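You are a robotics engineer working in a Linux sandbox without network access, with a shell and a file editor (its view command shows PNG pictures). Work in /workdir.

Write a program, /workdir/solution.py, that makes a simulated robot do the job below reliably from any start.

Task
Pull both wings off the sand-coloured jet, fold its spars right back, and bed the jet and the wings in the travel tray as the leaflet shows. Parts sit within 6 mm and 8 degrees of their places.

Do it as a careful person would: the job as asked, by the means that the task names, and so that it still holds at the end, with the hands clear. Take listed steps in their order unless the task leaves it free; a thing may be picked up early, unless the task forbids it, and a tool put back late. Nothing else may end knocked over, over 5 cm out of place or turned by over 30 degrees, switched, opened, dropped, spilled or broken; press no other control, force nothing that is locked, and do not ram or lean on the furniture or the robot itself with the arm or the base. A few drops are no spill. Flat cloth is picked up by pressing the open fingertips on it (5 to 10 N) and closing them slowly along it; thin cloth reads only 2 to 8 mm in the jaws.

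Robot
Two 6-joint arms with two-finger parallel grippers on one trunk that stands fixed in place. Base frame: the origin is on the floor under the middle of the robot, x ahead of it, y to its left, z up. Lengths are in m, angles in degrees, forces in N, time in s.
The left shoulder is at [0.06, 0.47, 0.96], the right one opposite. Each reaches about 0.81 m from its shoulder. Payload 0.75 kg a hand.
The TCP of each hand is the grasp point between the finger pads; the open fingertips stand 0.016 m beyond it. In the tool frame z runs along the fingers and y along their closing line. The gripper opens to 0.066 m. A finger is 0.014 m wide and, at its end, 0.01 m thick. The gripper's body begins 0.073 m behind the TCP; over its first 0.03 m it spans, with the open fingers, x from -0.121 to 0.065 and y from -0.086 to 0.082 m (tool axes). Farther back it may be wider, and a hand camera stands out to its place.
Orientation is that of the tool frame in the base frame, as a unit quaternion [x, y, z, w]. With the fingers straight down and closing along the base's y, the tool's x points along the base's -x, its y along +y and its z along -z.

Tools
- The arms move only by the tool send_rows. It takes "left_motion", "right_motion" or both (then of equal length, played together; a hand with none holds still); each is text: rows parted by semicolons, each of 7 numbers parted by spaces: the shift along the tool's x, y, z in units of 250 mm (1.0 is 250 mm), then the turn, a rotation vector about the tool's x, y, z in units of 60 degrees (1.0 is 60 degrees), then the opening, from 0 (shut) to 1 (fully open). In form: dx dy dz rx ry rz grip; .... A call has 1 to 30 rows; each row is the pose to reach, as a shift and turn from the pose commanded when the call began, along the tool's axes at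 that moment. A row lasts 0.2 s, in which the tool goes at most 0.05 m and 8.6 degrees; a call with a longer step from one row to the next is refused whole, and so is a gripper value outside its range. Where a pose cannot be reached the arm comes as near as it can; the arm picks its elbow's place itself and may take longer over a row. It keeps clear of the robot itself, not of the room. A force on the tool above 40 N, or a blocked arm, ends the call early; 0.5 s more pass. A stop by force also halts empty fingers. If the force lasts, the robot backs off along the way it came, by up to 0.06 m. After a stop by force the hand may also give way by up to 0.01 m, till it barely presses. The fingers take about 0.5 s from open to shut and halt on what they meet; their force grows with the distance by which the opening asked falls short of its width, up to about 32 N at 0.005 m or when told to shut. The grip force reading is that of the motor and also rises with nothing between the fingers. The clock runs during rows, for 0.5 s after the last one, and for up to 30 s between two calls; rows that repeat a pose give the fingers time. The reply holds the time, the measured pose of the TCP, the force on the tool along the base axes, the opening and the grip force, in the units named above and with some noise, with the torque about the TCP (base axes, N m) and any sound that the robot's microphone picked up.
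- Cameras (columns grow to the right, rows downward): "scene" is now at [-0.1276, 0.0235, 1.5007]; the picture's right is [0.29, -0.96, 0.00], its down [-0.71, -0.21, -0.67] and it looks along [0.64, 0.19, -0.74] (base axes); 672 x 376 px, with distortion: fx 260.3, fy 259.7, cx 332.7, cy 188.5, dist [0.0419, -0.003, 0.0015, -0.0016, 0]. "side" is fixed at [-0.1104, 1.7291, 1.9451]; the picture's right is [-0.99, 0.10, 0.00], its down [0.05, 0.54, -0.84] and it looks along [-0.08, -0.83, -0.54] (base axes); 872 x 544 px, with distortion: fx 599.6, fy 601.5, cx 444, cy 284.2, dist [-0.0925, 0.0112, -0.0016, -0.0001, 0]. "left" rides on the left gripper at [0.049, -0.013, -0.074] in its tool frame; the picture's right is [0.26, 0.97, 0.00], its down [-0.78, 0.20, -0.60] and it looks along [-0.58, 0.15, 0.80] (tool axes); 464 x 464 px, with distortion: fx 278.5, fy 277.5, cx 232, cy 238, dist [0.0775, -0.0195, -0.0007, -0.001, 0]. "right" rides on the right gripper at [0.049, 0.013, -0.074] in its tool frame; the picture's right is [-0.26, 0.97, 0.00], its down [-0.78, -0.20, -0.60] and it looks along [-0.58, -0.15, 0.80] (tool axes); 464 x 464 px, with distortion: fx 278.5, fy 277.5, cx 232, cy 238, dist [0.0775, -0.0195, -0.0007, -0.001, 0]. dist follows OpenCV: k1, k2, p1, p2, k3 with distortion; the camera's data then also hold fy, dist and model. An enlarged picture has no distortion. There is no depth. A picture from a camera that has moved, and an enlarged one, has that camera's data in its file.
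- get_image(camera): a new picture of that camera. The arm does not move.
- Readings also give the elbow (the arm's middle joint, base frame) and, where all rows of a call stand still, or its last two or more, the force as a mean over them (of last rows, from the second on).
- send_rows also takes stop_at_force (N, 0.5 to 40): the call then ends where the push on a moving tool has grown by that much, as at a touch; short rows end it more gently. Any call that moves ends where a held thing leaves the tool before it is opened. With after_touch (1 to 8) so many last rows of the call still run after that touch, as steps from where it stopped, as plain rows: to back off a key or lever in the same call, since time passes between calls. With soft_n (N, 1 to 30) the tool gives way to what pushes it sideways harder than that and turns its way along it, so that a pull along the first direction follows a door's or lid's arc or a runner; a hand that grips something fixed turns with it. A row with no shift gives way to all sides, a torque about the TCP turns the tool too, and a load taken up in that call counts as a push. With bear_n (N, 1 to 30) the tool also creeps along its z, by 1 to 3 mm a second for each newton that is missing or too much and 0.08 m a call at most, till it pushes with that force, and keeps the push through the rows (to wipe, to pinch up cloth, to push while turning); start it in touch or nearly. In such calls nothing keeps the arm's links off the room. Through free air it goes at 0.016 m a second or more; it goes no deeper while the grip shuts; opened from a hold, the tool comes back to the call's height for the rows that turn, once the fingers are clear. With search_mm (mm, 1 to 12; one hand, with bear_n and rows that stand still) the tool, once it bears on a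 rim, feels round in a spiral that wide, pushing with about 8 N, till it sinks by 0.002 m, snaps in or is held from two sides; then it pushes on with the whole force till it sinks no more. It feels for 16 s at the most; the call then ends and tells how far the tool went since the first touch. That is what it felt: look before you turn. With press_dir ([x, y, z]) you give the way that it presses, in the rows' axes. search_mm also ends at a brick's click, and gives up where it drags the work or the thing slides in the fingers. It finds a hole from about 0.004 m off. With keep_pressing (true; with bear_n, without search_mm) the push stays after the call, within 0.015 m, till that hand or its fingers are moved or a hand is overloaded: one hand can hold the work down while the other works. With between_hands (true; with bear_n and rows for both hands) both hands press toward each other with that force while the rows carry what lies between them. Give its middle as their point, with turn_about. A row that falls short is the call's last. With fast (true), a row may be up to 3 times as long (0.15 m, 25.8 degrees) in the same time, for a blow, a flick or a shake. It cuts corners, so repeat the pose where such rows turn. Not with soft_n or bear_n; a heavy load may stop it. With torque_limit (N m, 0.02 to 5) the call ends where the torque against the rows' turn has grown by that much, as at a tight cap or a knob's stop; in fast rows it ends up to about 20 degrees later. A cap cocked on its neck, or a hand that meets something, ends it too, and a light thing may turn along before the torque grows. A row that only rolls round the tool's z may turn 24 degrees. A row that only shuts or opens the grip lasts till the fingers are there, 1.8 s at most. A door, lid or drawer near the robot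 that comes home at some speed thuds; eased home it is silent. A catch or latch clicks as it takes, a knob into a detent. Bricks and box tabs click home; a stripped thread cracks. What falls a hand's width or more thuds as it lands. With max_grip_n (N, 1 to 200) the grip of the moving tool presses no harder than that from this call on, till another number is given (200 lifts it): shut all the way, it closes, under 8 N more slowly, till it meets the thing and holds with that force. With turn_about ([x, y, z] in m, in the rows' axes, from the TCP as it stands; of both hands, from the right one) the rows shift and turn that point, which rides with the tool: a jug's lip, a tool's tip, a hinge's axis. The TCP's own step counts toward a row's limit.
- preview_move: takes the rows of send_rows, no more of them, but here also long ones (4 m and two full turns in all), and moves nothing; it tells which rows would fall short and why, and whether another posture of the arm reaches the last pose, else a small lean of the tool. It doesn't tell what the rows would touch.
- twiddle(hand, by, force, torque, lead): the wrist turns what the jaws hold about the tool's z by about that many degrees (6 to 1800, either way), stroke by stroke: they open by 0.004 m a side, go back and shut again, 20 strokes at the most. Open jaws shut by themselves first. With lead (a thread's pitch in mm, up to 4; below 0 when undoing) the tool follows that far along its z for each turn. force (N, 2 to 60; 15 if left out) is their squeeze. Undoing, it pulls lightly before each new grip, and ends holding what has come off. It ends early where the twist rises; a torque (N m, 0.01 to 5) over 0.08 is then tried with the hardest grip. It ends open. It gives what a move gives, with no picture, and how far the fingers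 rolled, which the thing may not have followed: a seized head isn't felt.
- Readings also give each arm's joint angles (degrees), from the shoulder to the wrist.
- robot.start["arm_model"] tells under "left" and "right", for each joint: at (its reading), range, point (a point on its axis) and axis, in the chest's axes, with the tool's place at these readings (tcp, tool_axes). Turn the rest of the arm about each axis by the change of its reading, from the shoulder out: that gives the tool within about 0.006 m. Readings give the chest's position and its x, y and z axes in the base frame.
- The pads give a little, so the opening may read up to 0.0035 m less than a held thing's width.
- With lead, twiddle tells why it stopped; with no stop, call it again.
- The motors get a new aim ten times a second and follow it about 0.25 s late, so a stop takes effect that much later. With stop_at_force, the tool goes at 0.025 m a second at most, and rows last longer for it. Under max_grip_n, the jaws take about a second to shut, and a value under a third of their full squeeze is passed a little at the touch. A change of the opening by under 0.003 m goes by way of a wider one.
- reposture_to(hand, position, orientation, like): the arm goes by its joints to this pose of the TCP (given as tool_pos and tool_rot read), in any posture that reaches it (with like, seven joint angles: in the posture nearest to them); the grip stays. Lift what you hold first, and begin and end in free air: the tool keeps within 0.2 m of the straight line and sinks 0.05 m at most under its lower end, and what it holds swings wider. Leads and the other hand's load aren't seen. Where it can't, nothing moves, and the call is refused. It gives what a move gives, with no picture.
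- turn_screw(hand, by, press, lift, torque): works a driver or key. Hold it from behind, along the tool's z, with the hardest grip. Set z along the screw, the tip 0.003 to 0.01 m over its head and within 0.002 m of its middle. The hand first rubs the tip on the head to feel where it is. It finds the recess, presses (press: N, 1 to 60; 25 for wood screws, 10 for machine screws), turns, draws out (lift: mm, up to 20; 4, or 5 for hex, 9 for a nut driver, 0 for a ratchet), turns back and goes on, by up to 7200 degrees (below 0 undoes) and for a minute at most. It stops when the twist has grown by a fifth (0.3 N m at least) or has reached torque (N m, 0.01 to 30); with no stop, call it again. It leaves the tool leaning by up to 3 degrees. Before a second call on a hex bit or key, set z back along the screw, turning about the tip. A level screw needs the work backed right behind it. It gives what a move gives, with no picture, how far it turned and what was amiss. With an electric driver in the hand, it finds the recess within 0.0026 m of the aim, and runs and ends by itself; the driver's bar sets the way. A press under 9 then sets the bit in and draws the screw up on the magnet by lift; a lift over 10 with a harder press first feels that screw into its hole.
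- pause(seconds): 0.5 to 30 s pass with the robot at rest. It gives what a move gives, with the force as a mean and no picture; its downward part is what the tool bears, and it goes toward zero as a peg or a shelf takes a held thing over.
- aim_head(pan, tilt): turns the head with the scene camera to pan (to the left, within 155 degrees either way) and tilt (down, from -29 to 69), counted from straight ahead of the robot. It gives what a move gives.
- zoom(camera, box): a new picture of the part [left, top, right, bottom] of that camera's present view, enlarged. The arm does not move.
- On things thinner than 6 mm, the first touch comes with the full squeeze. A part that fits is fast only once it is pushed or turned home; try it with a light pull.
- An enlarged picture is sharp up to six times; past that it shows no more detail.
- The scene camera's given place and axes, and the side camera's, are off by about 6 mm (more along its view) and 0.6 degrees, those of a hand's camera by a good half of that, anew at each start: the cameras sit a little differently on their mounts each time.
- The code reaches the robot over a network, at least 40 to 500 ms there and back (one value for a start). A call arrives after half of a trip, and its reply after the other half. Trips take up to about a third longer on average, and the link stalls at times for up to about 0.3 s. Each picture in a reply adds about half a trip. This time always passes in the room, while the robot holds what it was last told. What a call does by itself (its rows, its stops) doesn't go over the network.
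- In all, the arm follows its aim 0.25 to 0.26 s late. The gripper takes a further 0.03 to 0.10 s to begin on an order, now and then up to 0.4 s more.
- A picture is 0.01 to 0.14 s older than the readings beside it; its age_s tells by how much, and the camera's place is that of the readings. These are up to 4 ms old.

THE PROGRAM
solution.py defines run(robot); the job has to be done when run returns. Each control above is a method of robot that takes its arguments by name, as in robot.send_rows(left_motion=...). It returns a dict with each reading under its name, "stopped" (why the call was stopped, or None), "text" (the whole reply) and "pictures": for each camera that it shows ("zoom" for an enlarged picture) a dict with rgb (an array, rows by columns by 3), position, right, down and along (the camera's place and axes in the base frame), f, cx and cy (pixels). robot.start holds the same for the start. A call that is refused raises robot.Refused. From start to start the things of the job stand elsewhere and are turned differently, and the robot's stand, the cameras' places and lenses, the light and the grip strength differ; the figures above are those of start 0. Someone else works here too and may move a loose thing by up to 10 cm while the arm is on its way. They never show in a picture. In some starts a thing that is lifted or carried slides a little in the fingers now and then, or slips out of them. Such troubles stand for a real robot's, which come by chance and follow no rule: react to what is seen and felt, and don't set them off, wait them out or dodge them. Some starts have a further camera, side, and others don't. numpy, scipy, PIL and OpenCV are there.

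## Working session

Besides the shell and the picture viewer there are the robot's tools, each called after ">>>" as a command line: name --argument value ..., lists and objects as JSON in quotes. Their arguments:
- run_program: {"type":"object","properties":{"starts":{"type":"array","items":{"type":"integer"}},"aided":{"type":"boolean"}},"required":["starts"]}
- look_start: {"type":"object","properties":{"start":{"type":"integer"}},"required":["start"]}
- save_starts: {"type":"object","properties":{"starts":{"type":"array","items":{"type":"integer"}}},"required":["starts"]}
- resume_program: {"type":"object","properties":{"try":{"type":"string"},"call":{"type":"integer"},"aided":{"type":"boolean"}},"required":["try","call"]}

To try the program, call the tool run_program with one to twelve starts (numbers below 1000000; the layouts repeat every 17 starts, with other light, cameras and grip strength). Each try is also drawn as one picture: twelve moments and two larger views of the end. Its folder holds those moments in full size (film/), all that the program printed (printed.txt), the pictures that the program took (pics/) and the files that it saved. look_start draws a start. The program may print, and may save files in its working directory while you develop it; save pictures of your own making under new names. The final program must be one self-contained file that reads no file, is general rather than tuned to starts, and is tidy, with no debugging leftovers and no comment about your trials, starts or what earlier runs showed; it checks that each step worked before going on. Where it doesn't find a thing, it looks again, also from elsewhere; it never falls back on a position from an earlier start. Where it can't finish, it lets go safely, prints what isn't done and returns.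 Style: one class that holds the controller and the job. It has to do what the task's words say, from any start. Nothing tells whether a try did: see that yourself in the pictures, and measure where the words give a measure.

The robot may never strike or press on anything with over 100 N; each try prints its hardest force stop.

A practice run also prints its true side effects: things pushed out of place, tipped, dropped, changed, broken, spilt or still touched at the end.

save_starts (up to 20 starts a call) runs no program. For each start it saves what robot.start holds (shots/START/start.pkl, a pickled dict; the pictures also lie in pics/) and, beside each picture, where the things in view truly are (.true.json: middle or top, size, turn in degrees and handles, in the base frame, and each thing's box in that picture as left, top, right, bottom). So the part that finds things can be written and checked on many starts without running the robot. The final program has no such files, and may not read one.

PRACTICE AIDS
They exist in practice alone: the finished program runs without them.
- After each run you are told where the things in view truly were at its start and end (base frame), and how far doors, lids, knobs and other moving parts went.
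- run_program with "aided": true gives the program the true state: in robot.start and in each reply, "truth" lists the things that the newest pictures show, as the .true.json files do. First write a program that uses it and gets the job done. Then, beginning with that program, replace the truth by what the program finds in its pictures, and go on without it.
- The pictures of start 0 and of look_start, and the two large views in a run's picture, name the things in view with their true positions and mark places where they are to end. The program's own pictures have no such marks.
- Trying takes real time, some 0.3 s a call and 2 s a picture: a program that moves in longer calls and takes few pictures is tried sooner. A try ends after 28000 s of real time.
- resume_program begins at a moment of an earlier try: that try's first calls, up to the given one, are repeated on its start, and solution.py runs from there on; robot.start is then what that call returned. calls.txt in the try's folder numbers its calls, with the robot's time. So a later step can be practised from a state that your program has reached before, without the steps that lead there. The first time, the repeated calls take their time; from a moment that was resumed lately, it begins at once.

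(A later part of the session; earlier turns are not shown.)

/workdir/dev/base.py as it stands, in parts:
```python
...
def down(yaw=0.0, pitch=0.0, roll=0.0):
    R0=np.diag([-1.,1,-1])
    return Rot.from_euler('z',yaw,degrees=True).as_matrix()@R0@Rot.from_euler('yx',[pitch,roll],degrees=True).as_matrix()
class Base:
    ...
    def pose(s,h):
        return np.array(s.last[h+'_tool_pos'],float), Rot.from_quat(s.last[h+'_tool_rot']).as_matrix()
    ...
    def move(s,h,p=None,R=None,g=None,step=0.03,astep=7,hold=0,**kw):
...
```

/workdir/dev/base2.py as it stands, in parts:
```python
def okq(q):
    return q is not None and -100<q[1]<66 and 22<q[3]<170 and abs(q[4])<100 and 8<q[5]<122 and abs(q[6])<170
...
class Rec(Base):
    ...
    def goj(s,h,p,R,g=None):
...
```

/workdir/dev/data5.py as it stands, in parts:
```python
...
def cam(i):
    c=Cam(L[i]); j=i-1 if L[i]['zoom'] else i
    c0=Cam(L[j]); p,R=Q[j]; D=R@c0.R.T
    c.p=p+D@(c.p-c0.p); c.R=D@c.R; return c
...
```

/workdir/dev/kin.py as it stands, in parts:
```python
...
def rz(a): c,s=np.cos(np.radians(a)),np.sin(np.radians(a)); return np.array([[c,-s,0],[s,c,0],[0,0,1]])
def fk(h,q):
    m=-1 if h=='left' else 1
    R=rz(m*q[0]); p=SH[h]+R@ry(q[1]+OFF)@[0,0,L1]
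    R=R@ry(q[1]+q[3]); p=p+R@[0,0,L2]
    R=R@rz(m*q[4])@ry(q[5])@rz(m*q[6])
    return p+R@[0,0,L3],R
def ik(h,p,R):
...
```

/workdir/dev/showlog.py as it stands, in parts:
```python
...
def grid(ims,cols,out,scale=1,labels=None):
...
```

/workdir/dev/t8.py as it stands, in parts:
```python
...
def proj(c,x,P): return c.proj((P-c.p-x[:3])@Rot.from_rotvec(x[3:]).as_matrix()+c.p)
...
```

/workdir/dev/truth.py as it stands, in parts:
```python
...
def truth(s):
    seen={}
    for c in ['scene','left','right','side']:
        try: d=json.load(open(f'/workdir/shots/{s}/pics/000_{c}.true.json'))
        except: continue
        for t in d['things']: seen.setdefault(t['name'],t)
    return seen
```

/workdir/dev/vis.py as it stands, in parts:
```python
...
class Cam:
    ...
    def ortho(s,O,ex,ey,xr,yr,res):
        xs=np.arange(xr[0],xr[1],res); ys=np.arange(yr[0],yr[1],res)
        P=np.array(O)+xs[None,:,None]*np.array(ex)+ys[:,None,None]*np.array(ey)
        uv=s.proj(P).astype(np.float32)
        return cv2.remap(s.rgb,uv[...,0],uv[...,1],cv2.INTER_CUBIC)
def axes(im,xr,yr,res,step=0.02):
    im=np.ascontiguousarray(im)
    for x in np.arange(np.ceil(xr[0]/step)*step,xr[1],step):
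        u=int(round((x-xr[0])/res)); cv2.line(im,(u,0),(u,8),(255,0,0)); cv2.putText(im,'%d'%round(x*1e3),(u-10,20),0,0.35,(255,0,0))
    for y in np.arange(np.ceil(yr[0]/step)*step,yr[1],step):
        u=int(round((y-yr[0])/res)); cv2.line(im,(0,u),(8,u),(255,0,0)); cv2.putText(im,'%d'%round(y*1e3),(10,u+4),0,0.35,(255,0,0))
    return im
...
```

```bash
cd /workdir/dev; cat data5.py truth.py showlog.py t8.py; cat ../solution.py | tail -50; ls ../v | head -80
```

```text
from loc import *
L=pickle.load(open('/workdir/runs/005_start4/log.pkl','rb')); Q=pickle.load(open('/workdir/dev/poses005.pkl','rb'))
B=np.array([0.455,-0.05,0.75])
def cam(i):
    c=Cam(L[i]); j=i-1 if L[i]['zoom'] else i
    c0=Cam(L[j]); p,R=Q[j]; D=R@c0.R.T
    c.p=p+D@(c.p-c0.p); c.R=D@c.R; return c
def tri(obs):
    A=np.zeros((3,3)); b=np.zeros(3)
    for c,uv in obs:
        d=c.ray(np.array(uv,float)); M=np.eye(3)-np.outer(d,d); A+=M; b+=M@c.p
    P=np.linalg.solve(A,b); return P,max(np.linalg.norm(c.proj(P)-uv) for c,uv in obs)
import json
def truth(s):
    seen={}
    for c in ['scene','left','right','side']:
        try: d=json.load(open(f'/workdir/shots/{s}/pics/000_{c}.true.json'))
        except: continue
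        for t in d['things']: seen.setdefault(t['name'],t)
    return seen
import pickle,sys,cv2,numpy as np
def grid(ims,cols,out,scale=1,labels=None):
    ims=[cv2.resize(i,None,fx=scale,fy=scale,interpolation=cv2.INTER_CUBIC if scale>1 else cv2.INTER_AREA) if scale!=1 else i.copy() for i in ims]
    H=max(i.shape[0] for i in ims); W=max(i.shape[1] for i in ims)
    rows=(len(ims)+cols-1)//cols
    M=np.zeros((rows*H,cols*W,3),np.uint8)
    for k,i in enumerate(ims):
        if labels: cv2.putText(i,str(labels[k]),(4,14),0,0.5,(255,0,0),1)
        M[k//cols*H:k//cols*H+i.shape[0],k%cols*W:k%cols*W+i.shape[1]]=i
    cv2.imwrite(out,M[...,::-1])
if __name__=='__main__':
    L=pickle.load(open(sys.argv[1],'rb'))
    idx=eval(sys.argv[5])
    grid([L[i]['rgb'] for i in idx],int(sys.argv[3]),sys.argv[2],float(sys.argv[4]),[f"{i} {L[i]['tag']}" for i in idx])
from loc import *
from scipy.optimize import least_squares
D=[]
for s in (0,1,2,3,5,7,9,11,12,13,14,15):
    L=pickle.load(open(f'../runs/009_start{s}/log.pkl','rb'))
    for i in (4,5,6,8,9,10):
        p=L[i]; h=p['cam']; c=Cam(p); tp=np.array(p['read'][h+'_tool_pos']); Rt=Rot.from_quat(p['read'][h+'_tool_rot']).as_matrix()
        c.p=Rt.T@(c.p-tp); c.R=Rt.T@c.R; c.w=p['read'][h+'_width']; c.key=(s,h); c.lg=cv2.GaussianBlur(np.log(c.rgb.astype(np.float32).mean(2)+8),(0,0),0.7); D.append(c)
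keys=sorted({c.key for c in D})
for h in('left','right'):
    pm=np.mean([c.p for c in D if c.key[1]==h],0); Rm=Rot.from_matrix([c.R for c in D if c.key[1]==h]).mean(); print(h,pm,np.std([c.p for c in D if c.key[1]==h],0),Rm.as_matrix().T)
def model(g,w):
    a,e,b,eb,cx,d,e2=g; P=[];T=[];N=[]
    for s in(1,-1):
        A=np.array([a,s*(w/2+e),.016]);B=np.array([-a,s*(w/2+e),.016]);C=np.array([-b,s*(w/2+eb),-.024]);Dd=np.array([cx,s*(w/2+d),-.014]); A2=A+[0,s*e2,0]
        for u,v,n in((A,B,4),(B,C,12),(A2,Dd,8)):
            for t in np.linspace(.2,.8,n) if n==4 else np.linspace(.08,.95,n): P.append(u+(v-u)*t); T.append(v-u); N.append([0,s*(w/2+0.006),-0.005])
    return np.array(P),np.array(T),np.array(N)
g=np.array([.005,0,.011,0,.011,.016,0.001]); X={k:np.zeros(6) for k in keys}
def proj(c,x,P): return c.proj((P-c.p-x[:3])@Rot.from_rotvec(x[3:]).as_matrix()+c.p)
def prof(c,x,R):
    P,T,N=model(g,c.w); uv=proj(c,x,P); t=proj(c,x,P+T*.01)-uv; t/=np.linalg.norm(t,axis=1,keepdims=True); n=np.c_[-t[:,1],t[:,0]]
    n*=np.sign(((uv-proj(c,x,N))*n).sum(1))[:,None]; s=np.arange(-R,R+.01,.25)
    pr=samp(c.lg,uv[:,None]+n[:,None]*s[None,:,None]); return uv,n,s,gf(pr,2,axis=1,order=1)
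for k in keys:
    best=-1
    for dx in np.arange(-.009,.0091,.001):
        for dy in np.arange(-.009,.0091,.001):
            c=[c for c in D if c.key==k][0]; x=np.r_[c.R@[dx,dy,0],0,0,0]; sc=np.minimum(prof(c,x,3)[3].max(1),.1).sum()
            if sc>best: best=sc; X[k]=x
for R in(8,6,4,2):
    obs=[]
    for c in D:
        uv,n,s,gr=prof(c,X[c.key],R); i=gr.argmax(1); ok=(gr.max(1)>0.05)&(i>0)&(i<len(s)-1)&(uv>3).all(1)&(uv<460).all(1); obs.append((ok,uv+n*s[i][:,None],n))
    def res(v):
        o=[];M={}
        for c,(ok,q,n) in zip(D,obs):
            j=keys.index(c.key); o.append(((proj(c,v[7+6*j:13+6*j],model(v[:7],c.w)[0])-q)*n).sum(1)[ok]/0.5)
        return np.concatenate(o+[(v[7:].reshape(-1,6)/[.003,.003,.003,.006,.006,.006]).ravel()*0.7])
    v=np.r_[g,np.concatenate([X[k] for k in keys])]
    for it in range(2):
        r=res(v); J=np.zeros((len(r),len(v)))
        rows=np.concatenate([np.full(o[0].sum(),keys.index(c.key)) for c,o in zip(D,obs)]+[np.repeat(np.arange(len(keys)),6)])
        for m in range(7): d=np.zeros(len(v)); d[m]=1e-6; J[:,m]=(res(v+d)-r)/1e-6
        for m in range(6): d=np.zeros(len(v)); d[7+m::6]=1e-6; J[np.arange(len(r)),7+6*rows+m]=(res(v+d)-r)/1e-6
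        w=1/(1+(r/R)**2); w[-6*len(keys):]=1; v=v-np.linalg.solve((J*w[:,None]).T@J+np.eye(len(v))*1e4,(J*w[:,None]).T@r)
    g=v[:7]; X={k:v[7+6*j:13+6*j] for j,k in enumerate(keys)}
    print(R,(g*1e3).round(2),np.median(np.abs(r))*0.5,len(r))
A=np.array(list(X.values())); print(A[::2].mean(0)*1e3,A[1::2].mean(0)*1e3,A.std(0)*1e3)
ims=[]
for c in D[18:24]:
    im=(255*(c.rgb/255)**0.6).astype(np.uint8)
    for u in proj(c,X[c.key],model(g,c.w)[0]): cv2.circle(im,tuple(np.round(u).astype(int)),1,(255,0,0),-1)
    ims.append(im[100:400])
from showlog import grid; grid(ims,3,'../v/a.png')
        d=np.array(P)-pic['position']; z=d@pic['along']
        u,v=pic['cx']+pic['f']*d@pic['right']/z,pic['cy']+pic['f']*d@pic['down']/z
        H,W=pic['rgb'].shape[:2]; a=w*pic['f']/z; b=a*H/W
        u=np.clip(u,a,W-a); v=np.clip(v,b,H-b)
        return s.pic(cam,[u-a,v-b,u+a,v+b],tag)
    def save(s,name='log.pkl'):
        pickle.dump(s.log,open(name,'wb'))
    def goj(s,h,p,R,g=None):
        # joint-interpolated move
        p0,R0=s.cmd[h]; q0=ik(h,p0,R0); q1=ik(h,p,R)
        if g is not None: s.g[h]=g
        n=int(max(np.abs(q1-q0).max()/5,np.linalg.norm(p-p0)/0.03,2))+1
        way=[]
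        for k in range(1,n+1):
            a=k/n; Rk=fk(h,q0+(q1-q0)*a)[1]; way.append((p0+(p-p0)*a,Rk))
        s.follow(h,way)
    def follow(s,h,way,**kw):
        while way:
            part,way=way[:30],way[30:]
            p0,R0=s.cmd[h]
            rows='; '.join(' '.join('%.5f'%v for v in[*(R0.T@(p-p0)/0.25),*(np.degrees(Rot.from_matrix(R0.T@R).as_rotvec())/60),s.g[h]]) for p,R in part)
            s.last=s.r.send_rows(**{h+'_motion':rows},**kw); s.cmd[h]=part[-1]
            if s.last['stopped']:
                print('STOP',s.last['stopped']); s.cmd[h]=s.pose(h); break
        return s.last
def run(robot):
    b=Rec(robot)
    T={t['name']:t for t in robot.start['truth']} if isinstance(robot.start['truth'],list) else {t['name']:t for t in robot.start['truth']['things']}
    b.move('right',[0.25,-0.55,1.05],down(0)); b.move('left',[0.25,0.6,1.05],down(0))
    robot.aim_head(pan=0,tilt=48)
    sc=b.pic('scene')
    B=np.array(T['travel board']['centre'])
    b.zoom_at('scene',sc,B,0.56,'board')
    b.zoom_at('scene',sc,B+[0.03,0.22,0.02],0.36,'mat')
    b.zoom_at('scene',sc,B+[0.03,0.18,0.02],0.27,'mat2')
    for h,s in(('left',1),('right',-1)):
        b.goj(h,np.array([0.45,s*0.58,1.0]),down(s*-20))
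        for g in(1,0.7,0.35,0.0):
            b.move(h,g=g,hold=4); b.pic(h,tag='g%.2f'%g)
        b.move(h,g=1,hold=2)
    for P,az,el,D in[(B+[0.0,0.2,0.03],-20,75,0.38),(B+[0.08,0.15,0.03],-50,70,0.3),(B+[-0.1,0.15,0.03],-40,85,0.3)]:
        p,R=look_pose('left',P,az,el,D,28)
        if not okq(ik('left',p,R)): print('skip'); continue
        b.goj('left',p,R); b.move('left',hold=1); b.pic('left',tag='look')
    b.goj('left',np.array([0.45,0.58,1.0]),down(-20))
    for P,az,el,D in[(B+[-0.02,-0.1,0.0],60,75,0.3),(B+[-0.02,-0.15,0.0],10,80,0.3)]:
        p,R=look_pose('right',P,az,el,D,28)
        if not okq(ik('right',p,R)): print('skip'); continue
        b.goj('right',p,R); b.move('right',hold=1); b.pic('right',tag='look')
    b.save()
a.png
b.png
m1.png
m2.png
```

>>> look_start --start 16

```text
t: 0.0
left_tool_pos: [0.3826, 0.2752, 1.0255]
left_tool_rot: [0.002, 1.0, 0.004, -0.006]
left_ft_force: [0.4, 1.1, -0.5]
left_torque: [0.0, -0.01, 0.01]
left_width: 0.066
left_gripper_force: 0.1
left_joint angles: [31.1, 4.2, 0.0, 91.5, 0.0, 85.2, 30.9]
left_elbow: [0.13, 0.4284, 1.2527]
right_tool_pos: [0.2749, -0.0885, 1.0591]
right_tool_rot: [-0.002, 1.0, -0.006, -0.004]
right_ft_force: [-0.7, 0.9, -0.1]
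right_torque: [0.01, -0.02, -0.01]
right_width: 0.0658
right_gripper_force: 0.1
right_joint angles: [60.6, 16.5, 0.0, 68.2, 0.1, 96.2, 60.3]
right_elbow: [0.1314, -0.3454, 1.229]
chest position: [0.0, 0.0002, 0.9599]
chest axes: [[1.0, 0.0, 0.0], [0.0, 1.0, 0.0], [0.0, 0.0, 1.0]]
head pan, tilt: [12.2, 47.1]
pictures: runs/010_start16/pics/000_scene.png, runs/010_start16/pics/000_right.png, runs/010_start16/pics/000_left.png, runs/010_start16/pics/000_side.png
```

View /workdir/runs/010_start16/pics/000_scene.png

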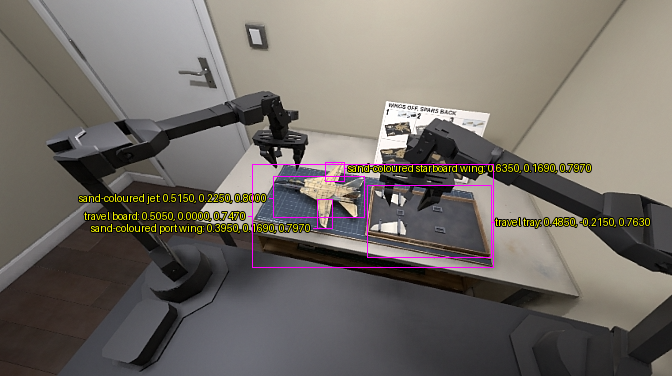

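```bash
cd /workdir; cat shots/16/pics/000_scene.true.json | python3 -c "
import json,sys
d=json.load(sys.stdin)
for k,v in d.items():
    if k!='things': print(k,v)
for t in d['things']: print(t)
"; ls runs/004_start16/pics
```

```text
time_s 0.0
{'name': 'sand-coloured jet', 'centre': [0.515, 0.225, 0.8], 'size': [0.38, 0.219, 0.1], 'yaw': -90.0, 'tilt': 0, 'foot_top_z': [0.75, 0.85], 'box': [273, 176, 364, 217]}
{'name': 'sand-coloured port wing', 'centre': [0.395, 0.169, 0.797], 'size': [0.065, 0.13, 0.005], 'yaw': -90.0, 'tilt': 0, 'foot_top_z': [0.794, 0.799], 'box': [317, 199, 332, 228]}
{'name': 'sand-coloured starboard wing', 'centre': [0.635, 0.169, 0.797], 'size': [0.065, 0.13, 0.005], 'yaw': -90.0, 'tilt': 0, 'foot_top_z': [0.794, 0.799], 'box': [325, 162, 344, 181]}
{'name': 'port stub spar', 'centre': [0.434, 0.177, 0.797], 'handles': [[0.41, 0.171, 0.797]], 'moves': 'turns', 'axis': [0.0, 0.0, 1.0], 'pivot': [0.459, 0.182, 0.797], 'now': 0.0, 'shut_open': [48.0, 0.0]}
{'name': 'travel tray', 'centre': [0.485, -0.215, 0.763], 'size': [0.41, 0.246, 0.027], 'yaw': -90.0, 'tilt': 0, 'foot_top_z': [0.75, 0.777], 'box': [367, 185, 491, 257]}
{'name': 'travel board', 'centre': [0.505, 0.0, 0.747], 'size': [0.86, 0.34, 0.015], 'yaw': -90.0, 'tilt': 0, 'foot_top_z': [0.74, 0.755], 'box': [252, 164, 493, 267]}
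000_left.json
000_left.png
000_right.json
000_right.png
000_scene.json
000_scene.png
000_side.json
000_side.png
005_scene.json
005_scene.png
006_zoom.json
006_zoom.png
007_zoom.json
007_zoom.png
008_zoom.json
008_zoom.png
009_zoom.json
009_zoom.png
010_zoom.json
010_zoom.png
011_zoom.json
011_zoom.png
012_zoom.json
012_zoom.png
013_zoom.json
013_zoom.png
```

```bash
cd /workdir; python3 - <<'E'
import cv2,numpy as np
ims=[cv2.imread(f'runs/004_start16/pics/{i:03d}_zoom.png') for i in range(6,14)]
print([i.shape for i in ims])
import sys; sys.path.insert(0,'dev')
from showlog import grid
grid([i[...,::-1].copy() for i in ims[:6]],2,'v/a.png',1,list(range(6,14)))
E
```

```text
[(378, 672, 3), (378, 672, 3), (378, 672, 3), (378, 672, 3), (378, 672, 3), (378, 672, 3), (378, 672, 3), (378, 672, 3)]
```

View /workdir/v/a.png

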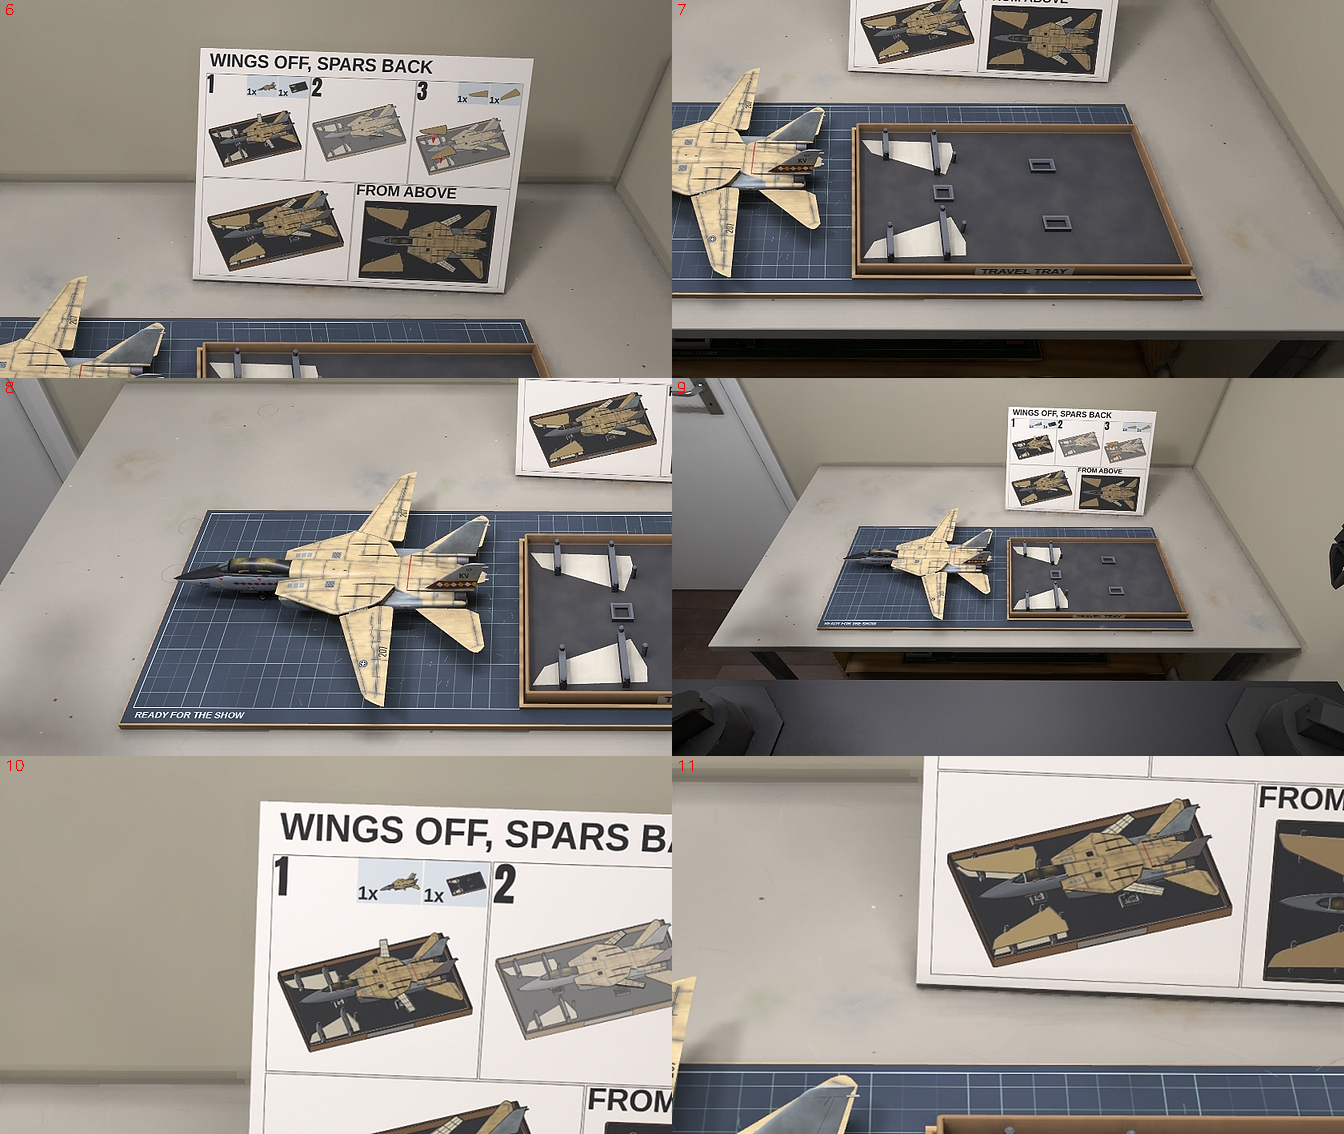

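```bash
cd /workdir/dev; cat > t9.py <<'E'
from data5 import *
from truth import truth
from showlog import grid
T=truth(4)
for k,t in T.items(): print(k,t.get('centre'),t.get('yaw'),t.get('tilt'))
ims=[];lab=[]
for name in('port','starboard'):
    t=T[f'sand-coloured {name} wing']; O=np.array(t['centre']); a=t['yaw']+90
    ex=rz(a)@[1,0,0]; ey=rz(a)@[0,-1,0]
    sc=[]
    for i in range(4,42):
        c=cam(i); P=O+np.array([[sx*.07,sy*.035,0] for sx in(-1,1) for sy in(-1,1)])@rz(a).T; uv=c.proj(P)
        if (uv>0).all() and (uv<464).all(): sc.append((cv2.contourArea(cv2.convexHull(uv.astype(np.float32))),i))
    sc.sort(reverse=True); print(sc)
    for _,i in sc[:4]:
        c=cam(i); xr=(-.08,.08); yr=(-.045,.045); res=.00025
        ims.append(axes(c.ortho(O+[0,0,.0025],ex,ey,xr,yr,res),xr,yr,res,0.01)); d=(c.p-O)@rz(a); lab.append('          %d %s'%(i,(d*1e3).round()))
grid(ims,2,'../v/a.png',1,None); print(lab)
E
python3 t9.py
```

```text
sand-coloured jet [0.497, 0.278, 0.8] -133.0 0
sand-coloured port wing [0.347, 0.118, 0.753] -101.0 0
sand-coloured starboard wing [0.585, 0.119, 0.753] -90.0 0
travel board [0.455, -0.05, 0.747] -90.0 0
port stub spar [0.405, 0.298, 0.797] None None
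travel tray [0.435, -0.265, 0.763] -90.0 0
starboard stub spar [0.524, 0.187, 0.797] None None
[(5611.584104289301, 18), (5099.851746378001, 21), (3907.06808777072, 6), (3178.762450894603, 33), (3079.8870995994657, 4), (2274.885171862028, 20), (1430.4318156338995, 32)]
[(12072.160688996795, 11), (10288.445926903747, 7), (7427.410131500568, 12), (6652.768682913331, 25), (6379.813514270427, 26), (6139.446454683784, 21), (4994.470490737585, 4), (4947.910494241165, 23), (4596.368177261169, 38), (4478.808350378182, 10), (4343.009979384398, 37), (4131.354175044689, 33), (3682.647941223695, 6), (3499.891204512096, 8), (3053.8764337674947, 35), (2944.2753687437507, 24), (2654.5297981023323, 20), (2134.447694110684, 22), (1950.0119967795908, 36), (1809.9618825276848, 32), (1331.333434523549, 34)]
['          18 [168. 150. 363.]', '          21 [146. 376. 275.]', '          6 [127. 240. 371.]', '          33 [157. 446. 190.]', '          11 [-138.  183.  371.]', '          7 [-68. 211. 371.]', '          12 [-147.  140.  363.]', '          25 [-259.  254.  273.]']
```

View /workdir/v/a.png

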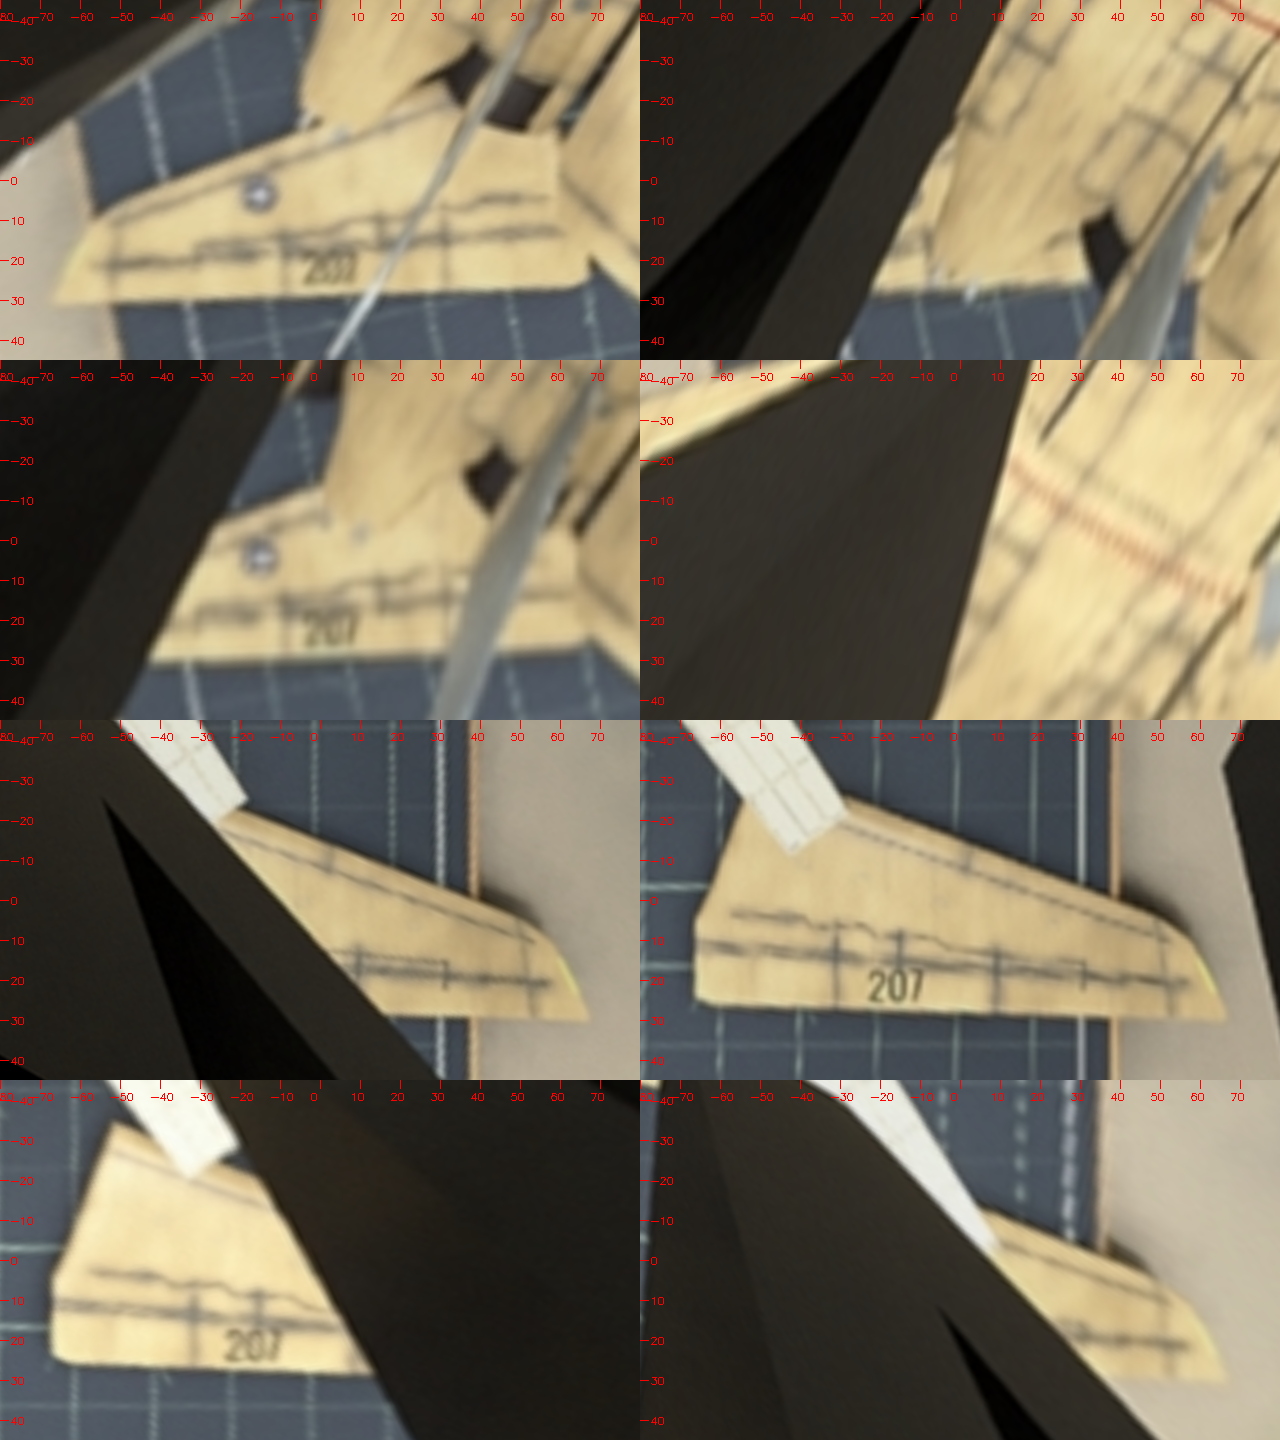

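```bash
cd /workdir; cat dev/base.py dev/kin.py dev/base2.py > solution.py; cat >> solution.py <<'E'
def run(robot):
    b=Rec(robot)
    for j in robot.start['arm_model']['left']['joints'] if isinstance(robot.start['arm_model']['left'],dict) and 'joints' in robot.start['arm_model']['left'] else []: print(j['range'])
    rng=np.random.default_rng(1); log=[]
    for h,s in(('left',1),('right',-1)):
        p=np.array([0.42,s*0.4,0.98]); b.last=robot.reposture_to(hand=h,position=list(p),orientation=[0,1,0,0]); b.cmd[h]=(p,down(0))
        if h=='left':
            r=robot.preview_move(left_motion='0 0 0 0 0 0 1; 0 0 0.1 0 0 0 1'); print(r['text'],list(r))
            r=robot.preview_move(left_motion='-2 0 0 0 0 0 1'); print(r['text'])
        for k in range(9):
            while True:
                p=np.array([rng.uniform(.35,.62),s*rng.uniform(.2,.55),rng.uniform(.92,1.0)]); R=down(rng.uniform(-90,90),rng.uniform(-15,15),rng.uniform(-15,15)); q=ik(h,p,R)
                if okq(q) and q[3]>28 and p[0]+0.0<0.6: break
            b.goj(h,p,R); log.append((h,b.cmd[h],b.pose(h),b.last[h+'_ft_force'],b.last['text']))
            for m in range(7):
                d=rng.normal(size=7)*[1,.7,0,.7,1,1,1]; d[3]=abs(d[3]) if q[3]<35 else d[3]; q=q+d
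                b.move(h,*fk(h,q),hold=m%2*3); log.append((h,b.cmd[h],b.pose(h),b.last[h+'_ft_force'],b.last['text']))
        b.goj(h,np.array([0.25,s*0.6,1.05]),down(0))
    print(log[3][-1])
    pickle.dump(log,open('lag.pkl','wb'))
E
```

```text
(no output)
```

>>> run_program --starts '[16,4]' --aided true

```text
start 16: the program ran to its end; ended at 215 s after 150 calls; force stops 0; side effects: none; picture: runs/011_start16/film.png
truly, at the start (base frame, m): sand-coloured jet middle [0.515, 0.225, 0.8], turned -90.0 degrees; sand-coloured port wing middle [0.395, 0.169, 0.797], turned -90.0 degrees; sand-coloured starboard wing middle [0.635, 0.169, 0.797], turned -90.0 degrees; port stub spar middle [0.434, 0.177, 0.797], turned to 0.0 degrees (shut 48.0, open 0.0); travel tray middle [0.485, -0.215, 0.763], turned -90.0 degrees; travel board middle [0.505, 0.0, 0.747], turned -90.0 degrees
truly, at the end (base frame, m): sand-coloured jet middle [0.515, 0.225, 0.8], turned -90.0 degrees; sand-coloured port wing middle [0.395, 0.169, 0.797], turned -90.0 degrees; sand-coloured starboard wing middle [0.635, 0.169, 0.797], turned -90.0 degrees
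truly, parts that move: port stub spar turns from 48 (shut) to 0 (open) degrees: 0 at the start, 0 to 0 on the way, 0 at the end
every row is in reach ['stopped', 'text', 'every row is in reach', 'truth', 'pictures']
left hand would fall short: row 1 (row 1: the arm is stretched; short by 0.3 m and 0.0 degrees; no clear posture reaches the last pose from here)
t: 8.2
left_tool_pos: [0.488, 0.5474, 0.9208]
left_tool_rot: [-0.634, 0.769, 0.064, 0.037]
left_ft_force: [1.9, 0.2, 0.7]
left_torque: [-0.05, 0.13, 0.02]
left_width: 0.066
left_gripper_force: 0.0
left_joint angles: [-6.4, 19.2, 0.0, 91.4, -9.0, 70.1, 75.7]
left_elbow: [0.2134, 0.487, 1.2217]
right_tool_pos: [0.2748, -0.0886, 1.0586]
right_tool_rot: [-0.002, 1.0, -0.005, -0.004]
right_ft_force: [1.1, 1.4, 0.2]
right_torque: [-0.02, 0.01, -0.04]
right_width: 0.0658
right_gripper_force: 0.1
right_joint angles: [60.6, 16.4, 0.0, 68.4, 0.1, 96.0, 60.3]
right_elbow: [0.1314, -0.3454, 1.229]
left joints allow a turn about the tool's z of: [250.0, -100.0]
chest position: [0.0, 0.0002, 0.9599]
chest axes: [[1.0, 0.0, 0.0], [0.0, 1.0, 0.0], [0.0, 0.0, 1.0]]
head pan, tilt: [12.2, 47.1]

start 4: the program ran to its end; ended at 228 s after 150 calls; force stops 0; side effects: none; picture: runs/011_start4/film.png
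truly, at the start (base frame, m): sand-coloured jet middle [0.497, 0.278, 0.8], turned -133.0 degrees; sand-coloured port wing middle [0.347, 0.118, 0.753], turned -101.0 degrees; sand-coloured starboard wing middle [0.585, 0.119, 0.753], turned -90.0 degrees; travel board middle [0.455, -0.05, 0.747], turned -90.0 degrees; port stub spar middle [0.405, 0.298, 0.797], turned to 0.0 degrees (shut 48.0, open 0.0); travel tray middle [0.435, -0.265, 0.763], turned -90.0 degrees; starboard stub spar middle [0.524, 0.187, 0.797], turned to 0.0 degrees (shut 48.0, open 0.0)
truly, at the end (base frame, m): sand-coloured jet middle [0.497, 0.278, 0.8], turned -133.0 degrees; sand-coloured port wing middle [0.347, 0.118, 0.753], turned -101.0 degrees; sand-coloured starboard wing middle [0.585, 0.119, 0.753], turned -90.0 degrees; port stub spar middle [0.405, 0.298, 0.797], turned to 0.0 degrees (shut 48.0, open 0.0)
truly, parts that move: port stub spar turns from 48 (shut) to 0 (open) degrees: 0 at the start, 0 to 0 on the way, 0 at the end; starboard stub spar turns from 48 (shut) to 0 (open) degrees: 0 at the start, 0 to 0 on the way, 0 at the end
every row is in reach ['stopped', 'text', 'every row is in reach', 'truth', 'pictures']
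left hand would fall short: row 1 (row 1: the arm is stretched; short by 0.3 m and 0.0 degrees; no clear posture reaches the last pose from here)
t: 9.2
left_tool_pos: [0.4882, 0.5461, 0.9217]
left_tool_rot: [-0.636, 0.769, 0.064, 0.038]
left_ft_force: [2.3, 0.9, 1.0]
left_torque: [-0.08, 0.07, 0.0]
left_width: 0.066
left_gripper_force: 0.0
left_joint angles: [-6.2, 19.0, 0.0, 91.4, -9.0, 70.2, 76.0]
left_elbow: [0.2105, 0.4868, 1.2249]
right_tool_pos: [0.3454, -0.071, 1.0019]
right_tool_rot: [-0.002, 1.0, -0.007, -0.004]
right_ft_force: [0.5, -0.4, 0.0]
right_torque: [-0.04, -0.02, -0.01]
right_width: 0.066
right_gripper_force: 0.0
right_joint angles: [54.4, 28.1, 0.0, 61.0, 0.0, 91.9, 54.1]
right_elbow: [0.1753, -0.314, 1.199]
left joints allow a turn about the tool's z of: [250.0, -100.0]
chest position: [-0.0, 0.0, 0.96]
chest axes: [[1.0, 0.0, 0.0], [0.0, 1.0, 0.0], [0.0, 0.0, 1.0]]
head pan, tilt: [19.9, 54.2]
```

```bash
cd /workdir/dev; cat > t10.py <<'E'
from kin import *; import pickle
np.set_printoptions(precision=2, suppress=True, linewidth=200)
for s in(16,4):
    L=pickle.load(open(f'../runs/011_start{s}/lag.pkl','rb'))
    for h in('left','right'):
        l=[x for x in L if x[0]==h]; C=np.array([ik(h,*x[1]) for x in l]); M=np.array([ik(h,*x[2]) for x in l]); E=C-M; D=np.diff(M,axis=0); E=E[1:]; hold=np.array([(i%8)%2==0 and i%8>0 for i in range(1,len(l))]); big=np.array([i%8==0 for i in range(1,len(l))])
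        print(s,h)
        for j in(0,1,3,4,5,6):
            o=''
            for sg in(1,-1):
                for nm,m in(('big',big),('small',~big&~hold),('hold',hold)):
                    e=E[m&(D[:,j]*sg>0.25),j]; o+=' %s%s n%d %.2f±%.2f |'%('+-'[sg<0],nm,len(e),e.mean() if len(e) else 0,e.std() if len(e) else 0)
            print(j,o,'range %.2f %.2f'%(E[:,j].min(),E[:,j].max()))
E
python3 t10.py; python3 -c "
import pickle;d=pickle.load(open('../shots/16/start.pkl','rb'));print(d['arm_model']['left'])"
```

```text
16 left
0  +big n4 0.10±0.07 | +small n9 0.20±0.16 | +hold n6 0.06±0.09 | -big n4 -0.14±0.05 | -small n10 -0.11±0.17 | -hold n15 -0.02±0.12 | range -0.35 0.49
1  +big n3 -0.45±0.15 | +small n4 -0.52±0.21 | +hold n3 -0.35±0.07 | -big n5 -1.32±0.51 | -small n1 -1.44±0.00 | -hold n2 -1.52±0.01 | range -2.31 -0.23
3  +big n5 -0.04±0.40 | +small n8 0.11±0.22 | +hold n7 0.05±0.29 | -big n3 -0.69±0.30 | -small n8 -0.57±0.37 | -hold n5 -0.57±0.11 | range -1.14 0.45
4  +big n5 0.26±0.20 | +small n14 0.21±0.24 | +hold n11 0.11±0.11 | -big n3 -0.15±0.14 | -small n11 -0.27±0.14 | -hold n10 -0.16±0.19 | range -0.50 0.57
5  +big n5 0.02±0.20 | +small n10 0.09±0.28 | +hold n7 0.18±0.18 | -big n3 -0.06±0.06 | -small n11 -0.29±0.20 | -hold n11 -0.13±0.23 | range -0.62 0.49
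6  +big n3 0.37±0.31 | +small n8 0.13±0.19 | +hold n12 0.12±0.18 | -big n5 -0.41±0.15 | -small n16 -0.07±0.16 | -hold n9 -0.03±0.19 | range -0.61 0.77
16 right
0  +big n3 -0.09±0.17 | +small n10 0.02±0.13 | +hold n8 0.11±0.11 | -big n5 -0.13±0.12 | -small n15 -0.01±0.14 | -hold n17 -0.12±0.12 | range -0.49 0.38
1  +big n4 -0.05±0.08 | +small n8 -0.28±0.25 | +hold n4 -0.27±0.11 | -big n4 -1.34±0.59 | -small n11 -1.46±0.38 | -hold n5 -1.05±0.29 | range -2.33 0.03
3  +big n4 0.13±0.40 | +small n9 -0.29±0.96 | +hold n9 -0.24±0.72 | -big n4 -1.23±0.31 | -small n10 -0.75±0.50 | -hold n8 -1.02±0.63 | range -2.72 0.73
4  +big n2 0.38±0.02 | +small n14 0.09±0.17 | +hold n11 0.12±0.10 | -big n6 -0.27±0.13 | -small n10 -0.20±0.11 | -hold n11 -0.20±0.18 | range -0.62 0.41
5  +big n4 0.42±0.34 | +small n16 0.20±0.35 | +hold n12 0.15±0.25 | -big n4 -0.34±0.20 | -small n12 -0.05±0.49 | -hold n6 0.09±0.47 | range -0.81 1.32
6  +big n4 0.12±0.31 | +small n11 0.26±0.24 | +hold n9 0.06±0.18 | -big n4 -0.29±0.18 | -small n8 -0.11±0.16 | -hold n10 -0.05±0.13 | range -0.79 0.61
4 left
0  +big n4 0.20±0.11 | +small n10 0.16±0.12 | +hold n7 0.16±0.11 | -big n4 -0.04±0.11 | -small n10 -0.08±0.08 | -hold n15 -0.15±0.18 | range -0.67 0.40
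1  +big n3 -0.23±0.10 | +small n4 -0.31±0.07 | +hold n4 -0.24±0.21 | -big n5 -1.28±0.66 | -small n2 -1.22±0.32 | -hold n3 -1.41±0.44 | range -1.93 0.03
3  +big n5 -0.34±0.38 | +small n5 0.05±0.30 | +hold n6 -0.16±0.20 | -big n3 -1.26±0.07 | -small n9 -0.65±0.15 | -hold n4 -0.59±0.14 | range -1.32 0.50
4  +big n5 0.15±0.17 | +small n13 0.25±0.18 | +hold n9 0.18±0.14 | -big n3 -0.25±0.05 | -small n10 -0.20±0.19 | -hold n12 -0.16±0.17 | range -0.52 0.61
5  +big n5 0.40±0.23 | +small n11 0.22±0.28 | +hold n8 0.10±0.25 | -big n3 0.16±0.08 | -small n12 -0.17±0.21 | -hold n8 -0.02±0.16 | range -0.71 0.79
6  +big n3 0.17±0.11 | +small n7 0.21±0.14 | +hold n12 0.05±0.13 | -big n5 -0.22±0.22 | -small n14 -0.17±0.15 | -hold n10 -0.21±0.29 | range -0.74 0.43
4 right
0  +big n3 0.13±0.11 | +small n10 0.05±0.16 | +hold n9 0.15±0.10 | -big n5 -0.08±0.06 | -small n16 -0.07±0.12 | -hold n17 -0.12±0.11 | range -0.29 0.28
1  +big n4 -0.26±0.10 | +small n9 -0.22±0.18 | +hold n3 -0.20±0.08 | -big n4 -1.11±0.64 | -small n10 -1.34±0.40 | -hold n5 -1.22±0.31 | range -2.16 0.01
3  +big n4 -0.30±0.38 | +small n7 -0.20±0.16 | +hold n6 -0.22±0.42 | -big n4 -0.87±0.39 | -small n11 -0.69±0.49 | -hold n12 -0.80±0.44 | range -1.79 0.56
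4  +big n2 0.23±0.09 | +small n14 0.23±0.22 | +hold n12 0.16±0.12 | -big n6 -0.28±0.16 | -small n9 -0.19±0.14 | -hold n10 -0.12±0.17 | range -0.53 0.64
5  +big n4 0.32±0.22 | +small n13 0.27±0.23 | +hold n14 0.06±0.36 | -big n4 -0.18±0.34 | -small n12 -0.12±0.30 | -hold n6 -0.01±0.30 | range -0.81 0.71
6  +big n4 0.24±0.09 | +small n13 0.14±0.18 | +hold n13 0.08±0.18 | -big n4 -0.31±0.08 | -small n10 -0.20±0.11 | -hold n11 -0.14±0.21 | range -0.58 0.50
{'at': [31.11, 4.22, 0.0, 91.48, 0.02, 85.2, 30.91], 'range': [[-175.0, 175.0], [-104.0, 70.0], [0.0, 0.0], [2.0, 178.0], [-175.0, 175.0], [-105.0, 126.0], [-175.0, 175.0]], 'point': [[0.06, 0.47, -0.048], [0.06, 0.47, 0.0], [0.06, 0.47, 0.0], [0.1298, 0.4279, 0.2948], [0.3002, 0.3251, 0.2749], [0.3853, 0.2737, 0.265], [0.3839, 0.2745, 0.1603]], 'axis': [[0.0, 0.0, -1.0], [0.5167, 0.8562, 0.0], [0.0, 0.0, 0.0], [0.5167, 0.8562, 0.0], [-0.8519, 0.5141, 0.0994], [0.5167, 0.8562, -0.0003], [0.0136, -0.0078, 0.9999]], 'slides': [False, False, False, False, False, False, False], 'tcp': [0.3827, 0.2752, 0.0653], 'tool_axes': [[-0.9999, 0.0026, 0.0128], [0.0027, 1.0, 0.0078], [-0.0128, 0.0078, -0.9999]]}
```

```bash
cd /workdir/dev; cat > t11.py <<'E'
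from data5 import *
from showlog import grid
O=np.array([.497,.278,.75]); Rj=rz(-42.9)
for i in range(4,42):
    c=cam(i); print(i,L[i]['zoom']*'Z',((c.p-O)@Rj*1e3).round(),end='; ')
grid([L[i]['rgb'] for i in range(4,42) if not L[i]['zoom']][:24],6,'../v/a.png',0.5,[i for i in range(4,42) if not L[i]['zoom']])
E
python3 t11.py
```

```text
4  [ 16.  57. 375.]; 5 Z [ 16.  57. 375.]; 6  [-20.  52. 374.]; 7 Z [-20.  52. 374.]; 8  [-50.  22. 374.]; 9 Z [-50.  22. 374.]; 10  [-53. -16. 374.]; 11 Z [-53. -16. 374.]; 12  [-30. -53. 366.]; 13 Z [-30. -53. 366.]; 14  [  8. -60. 366.]; 15 Z [  8. -60. 366.]; 16  [ 42. -41. 368.]; 17 Z [ 42. -41. 368.]; 18  [ 62.  -3. 366.]; 19 Z [ 62.  -3. 366.]; 20  [-76. 177. 278.]; 21 Z [-76. 177. 278.]; 22  [-175.   85.  273.]; 23 Z [-175.   85.  273.]; 24  [-190.  -47.  276.]; 25 Z [-191.  -47.  276.]; 26  [-118. -159.  276.]; 27 Z [-118. -159.  276.]; 28  [   8. -197.  278.]; 29 Z [   8. -197.  278.]; 30  [ 135. -143.  280.]; 31 Z [ 135. -143.  280.]; 32  [-103.  243.  193.]; 33 Z [-103.  243.  193.]; 34  [-239.  117.  186.]; 35 Z [-239.  117.  186.]; 36  [-261.  -64.  189.]; 37 Z [-261.  -64.  189.]; 38  [-163. -216.  190.]; 39 Z [-163. -216.  190.]; 40  [  13. -269.  192.]; 41 Z [  13. -269.  192.]; 
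```

View /workdir/v/a.png

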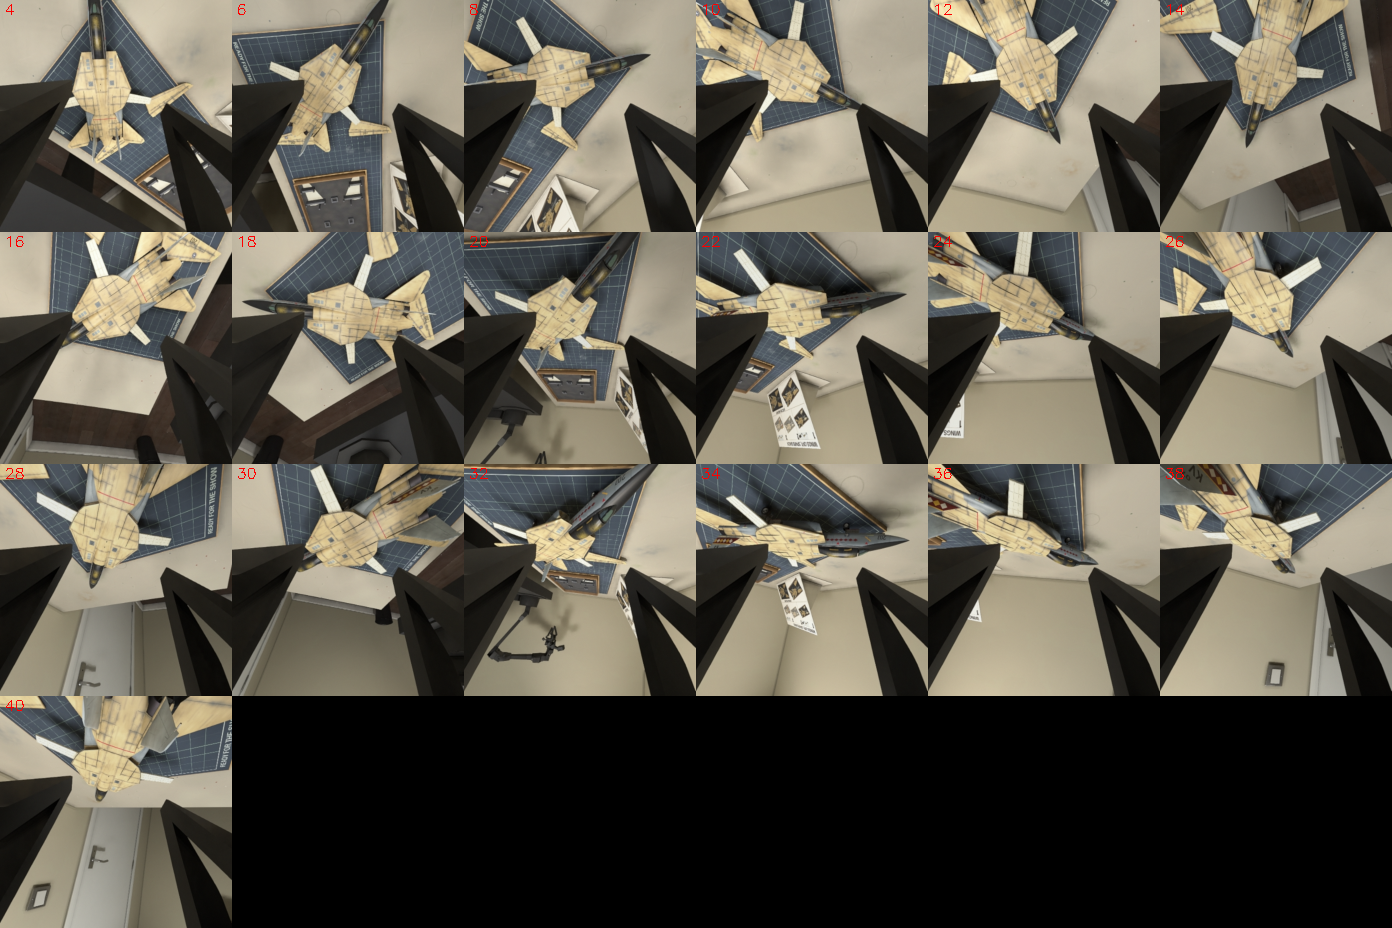

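```bash
cd /workdir/dev; cat > t12.py <<'E'
from data5 import *
from showlog import grid
O=np.array([.497,.278,.75]); Rj=rz(-42.9)
ims=[]
for i,z,xr,yr in((17,.046,(-.2,.06),(-.13,.13)),(18,.046,(-.2,.06),(-.13,.13)),(15,.052,(-.1,.2),(-.13,.13)),(9,.052,(-.1,.2),(-.13,.13))):
    c=cam(i); res=.0004
    im=c.ortho(O+[0,0,z],Rj@[0,1,0],Rj@[1,0,0],xr,yr,res); im=(255*(im/255)**0.8).astype(np.uint8)
    ims.append(axes(im,xr,yr,res,0.02))
grid([ims[0],ims[2],ims[1],ims[3]],2,'../v/a.png',1,None)
E
python3 t12.py
```

```text
(no output)
```

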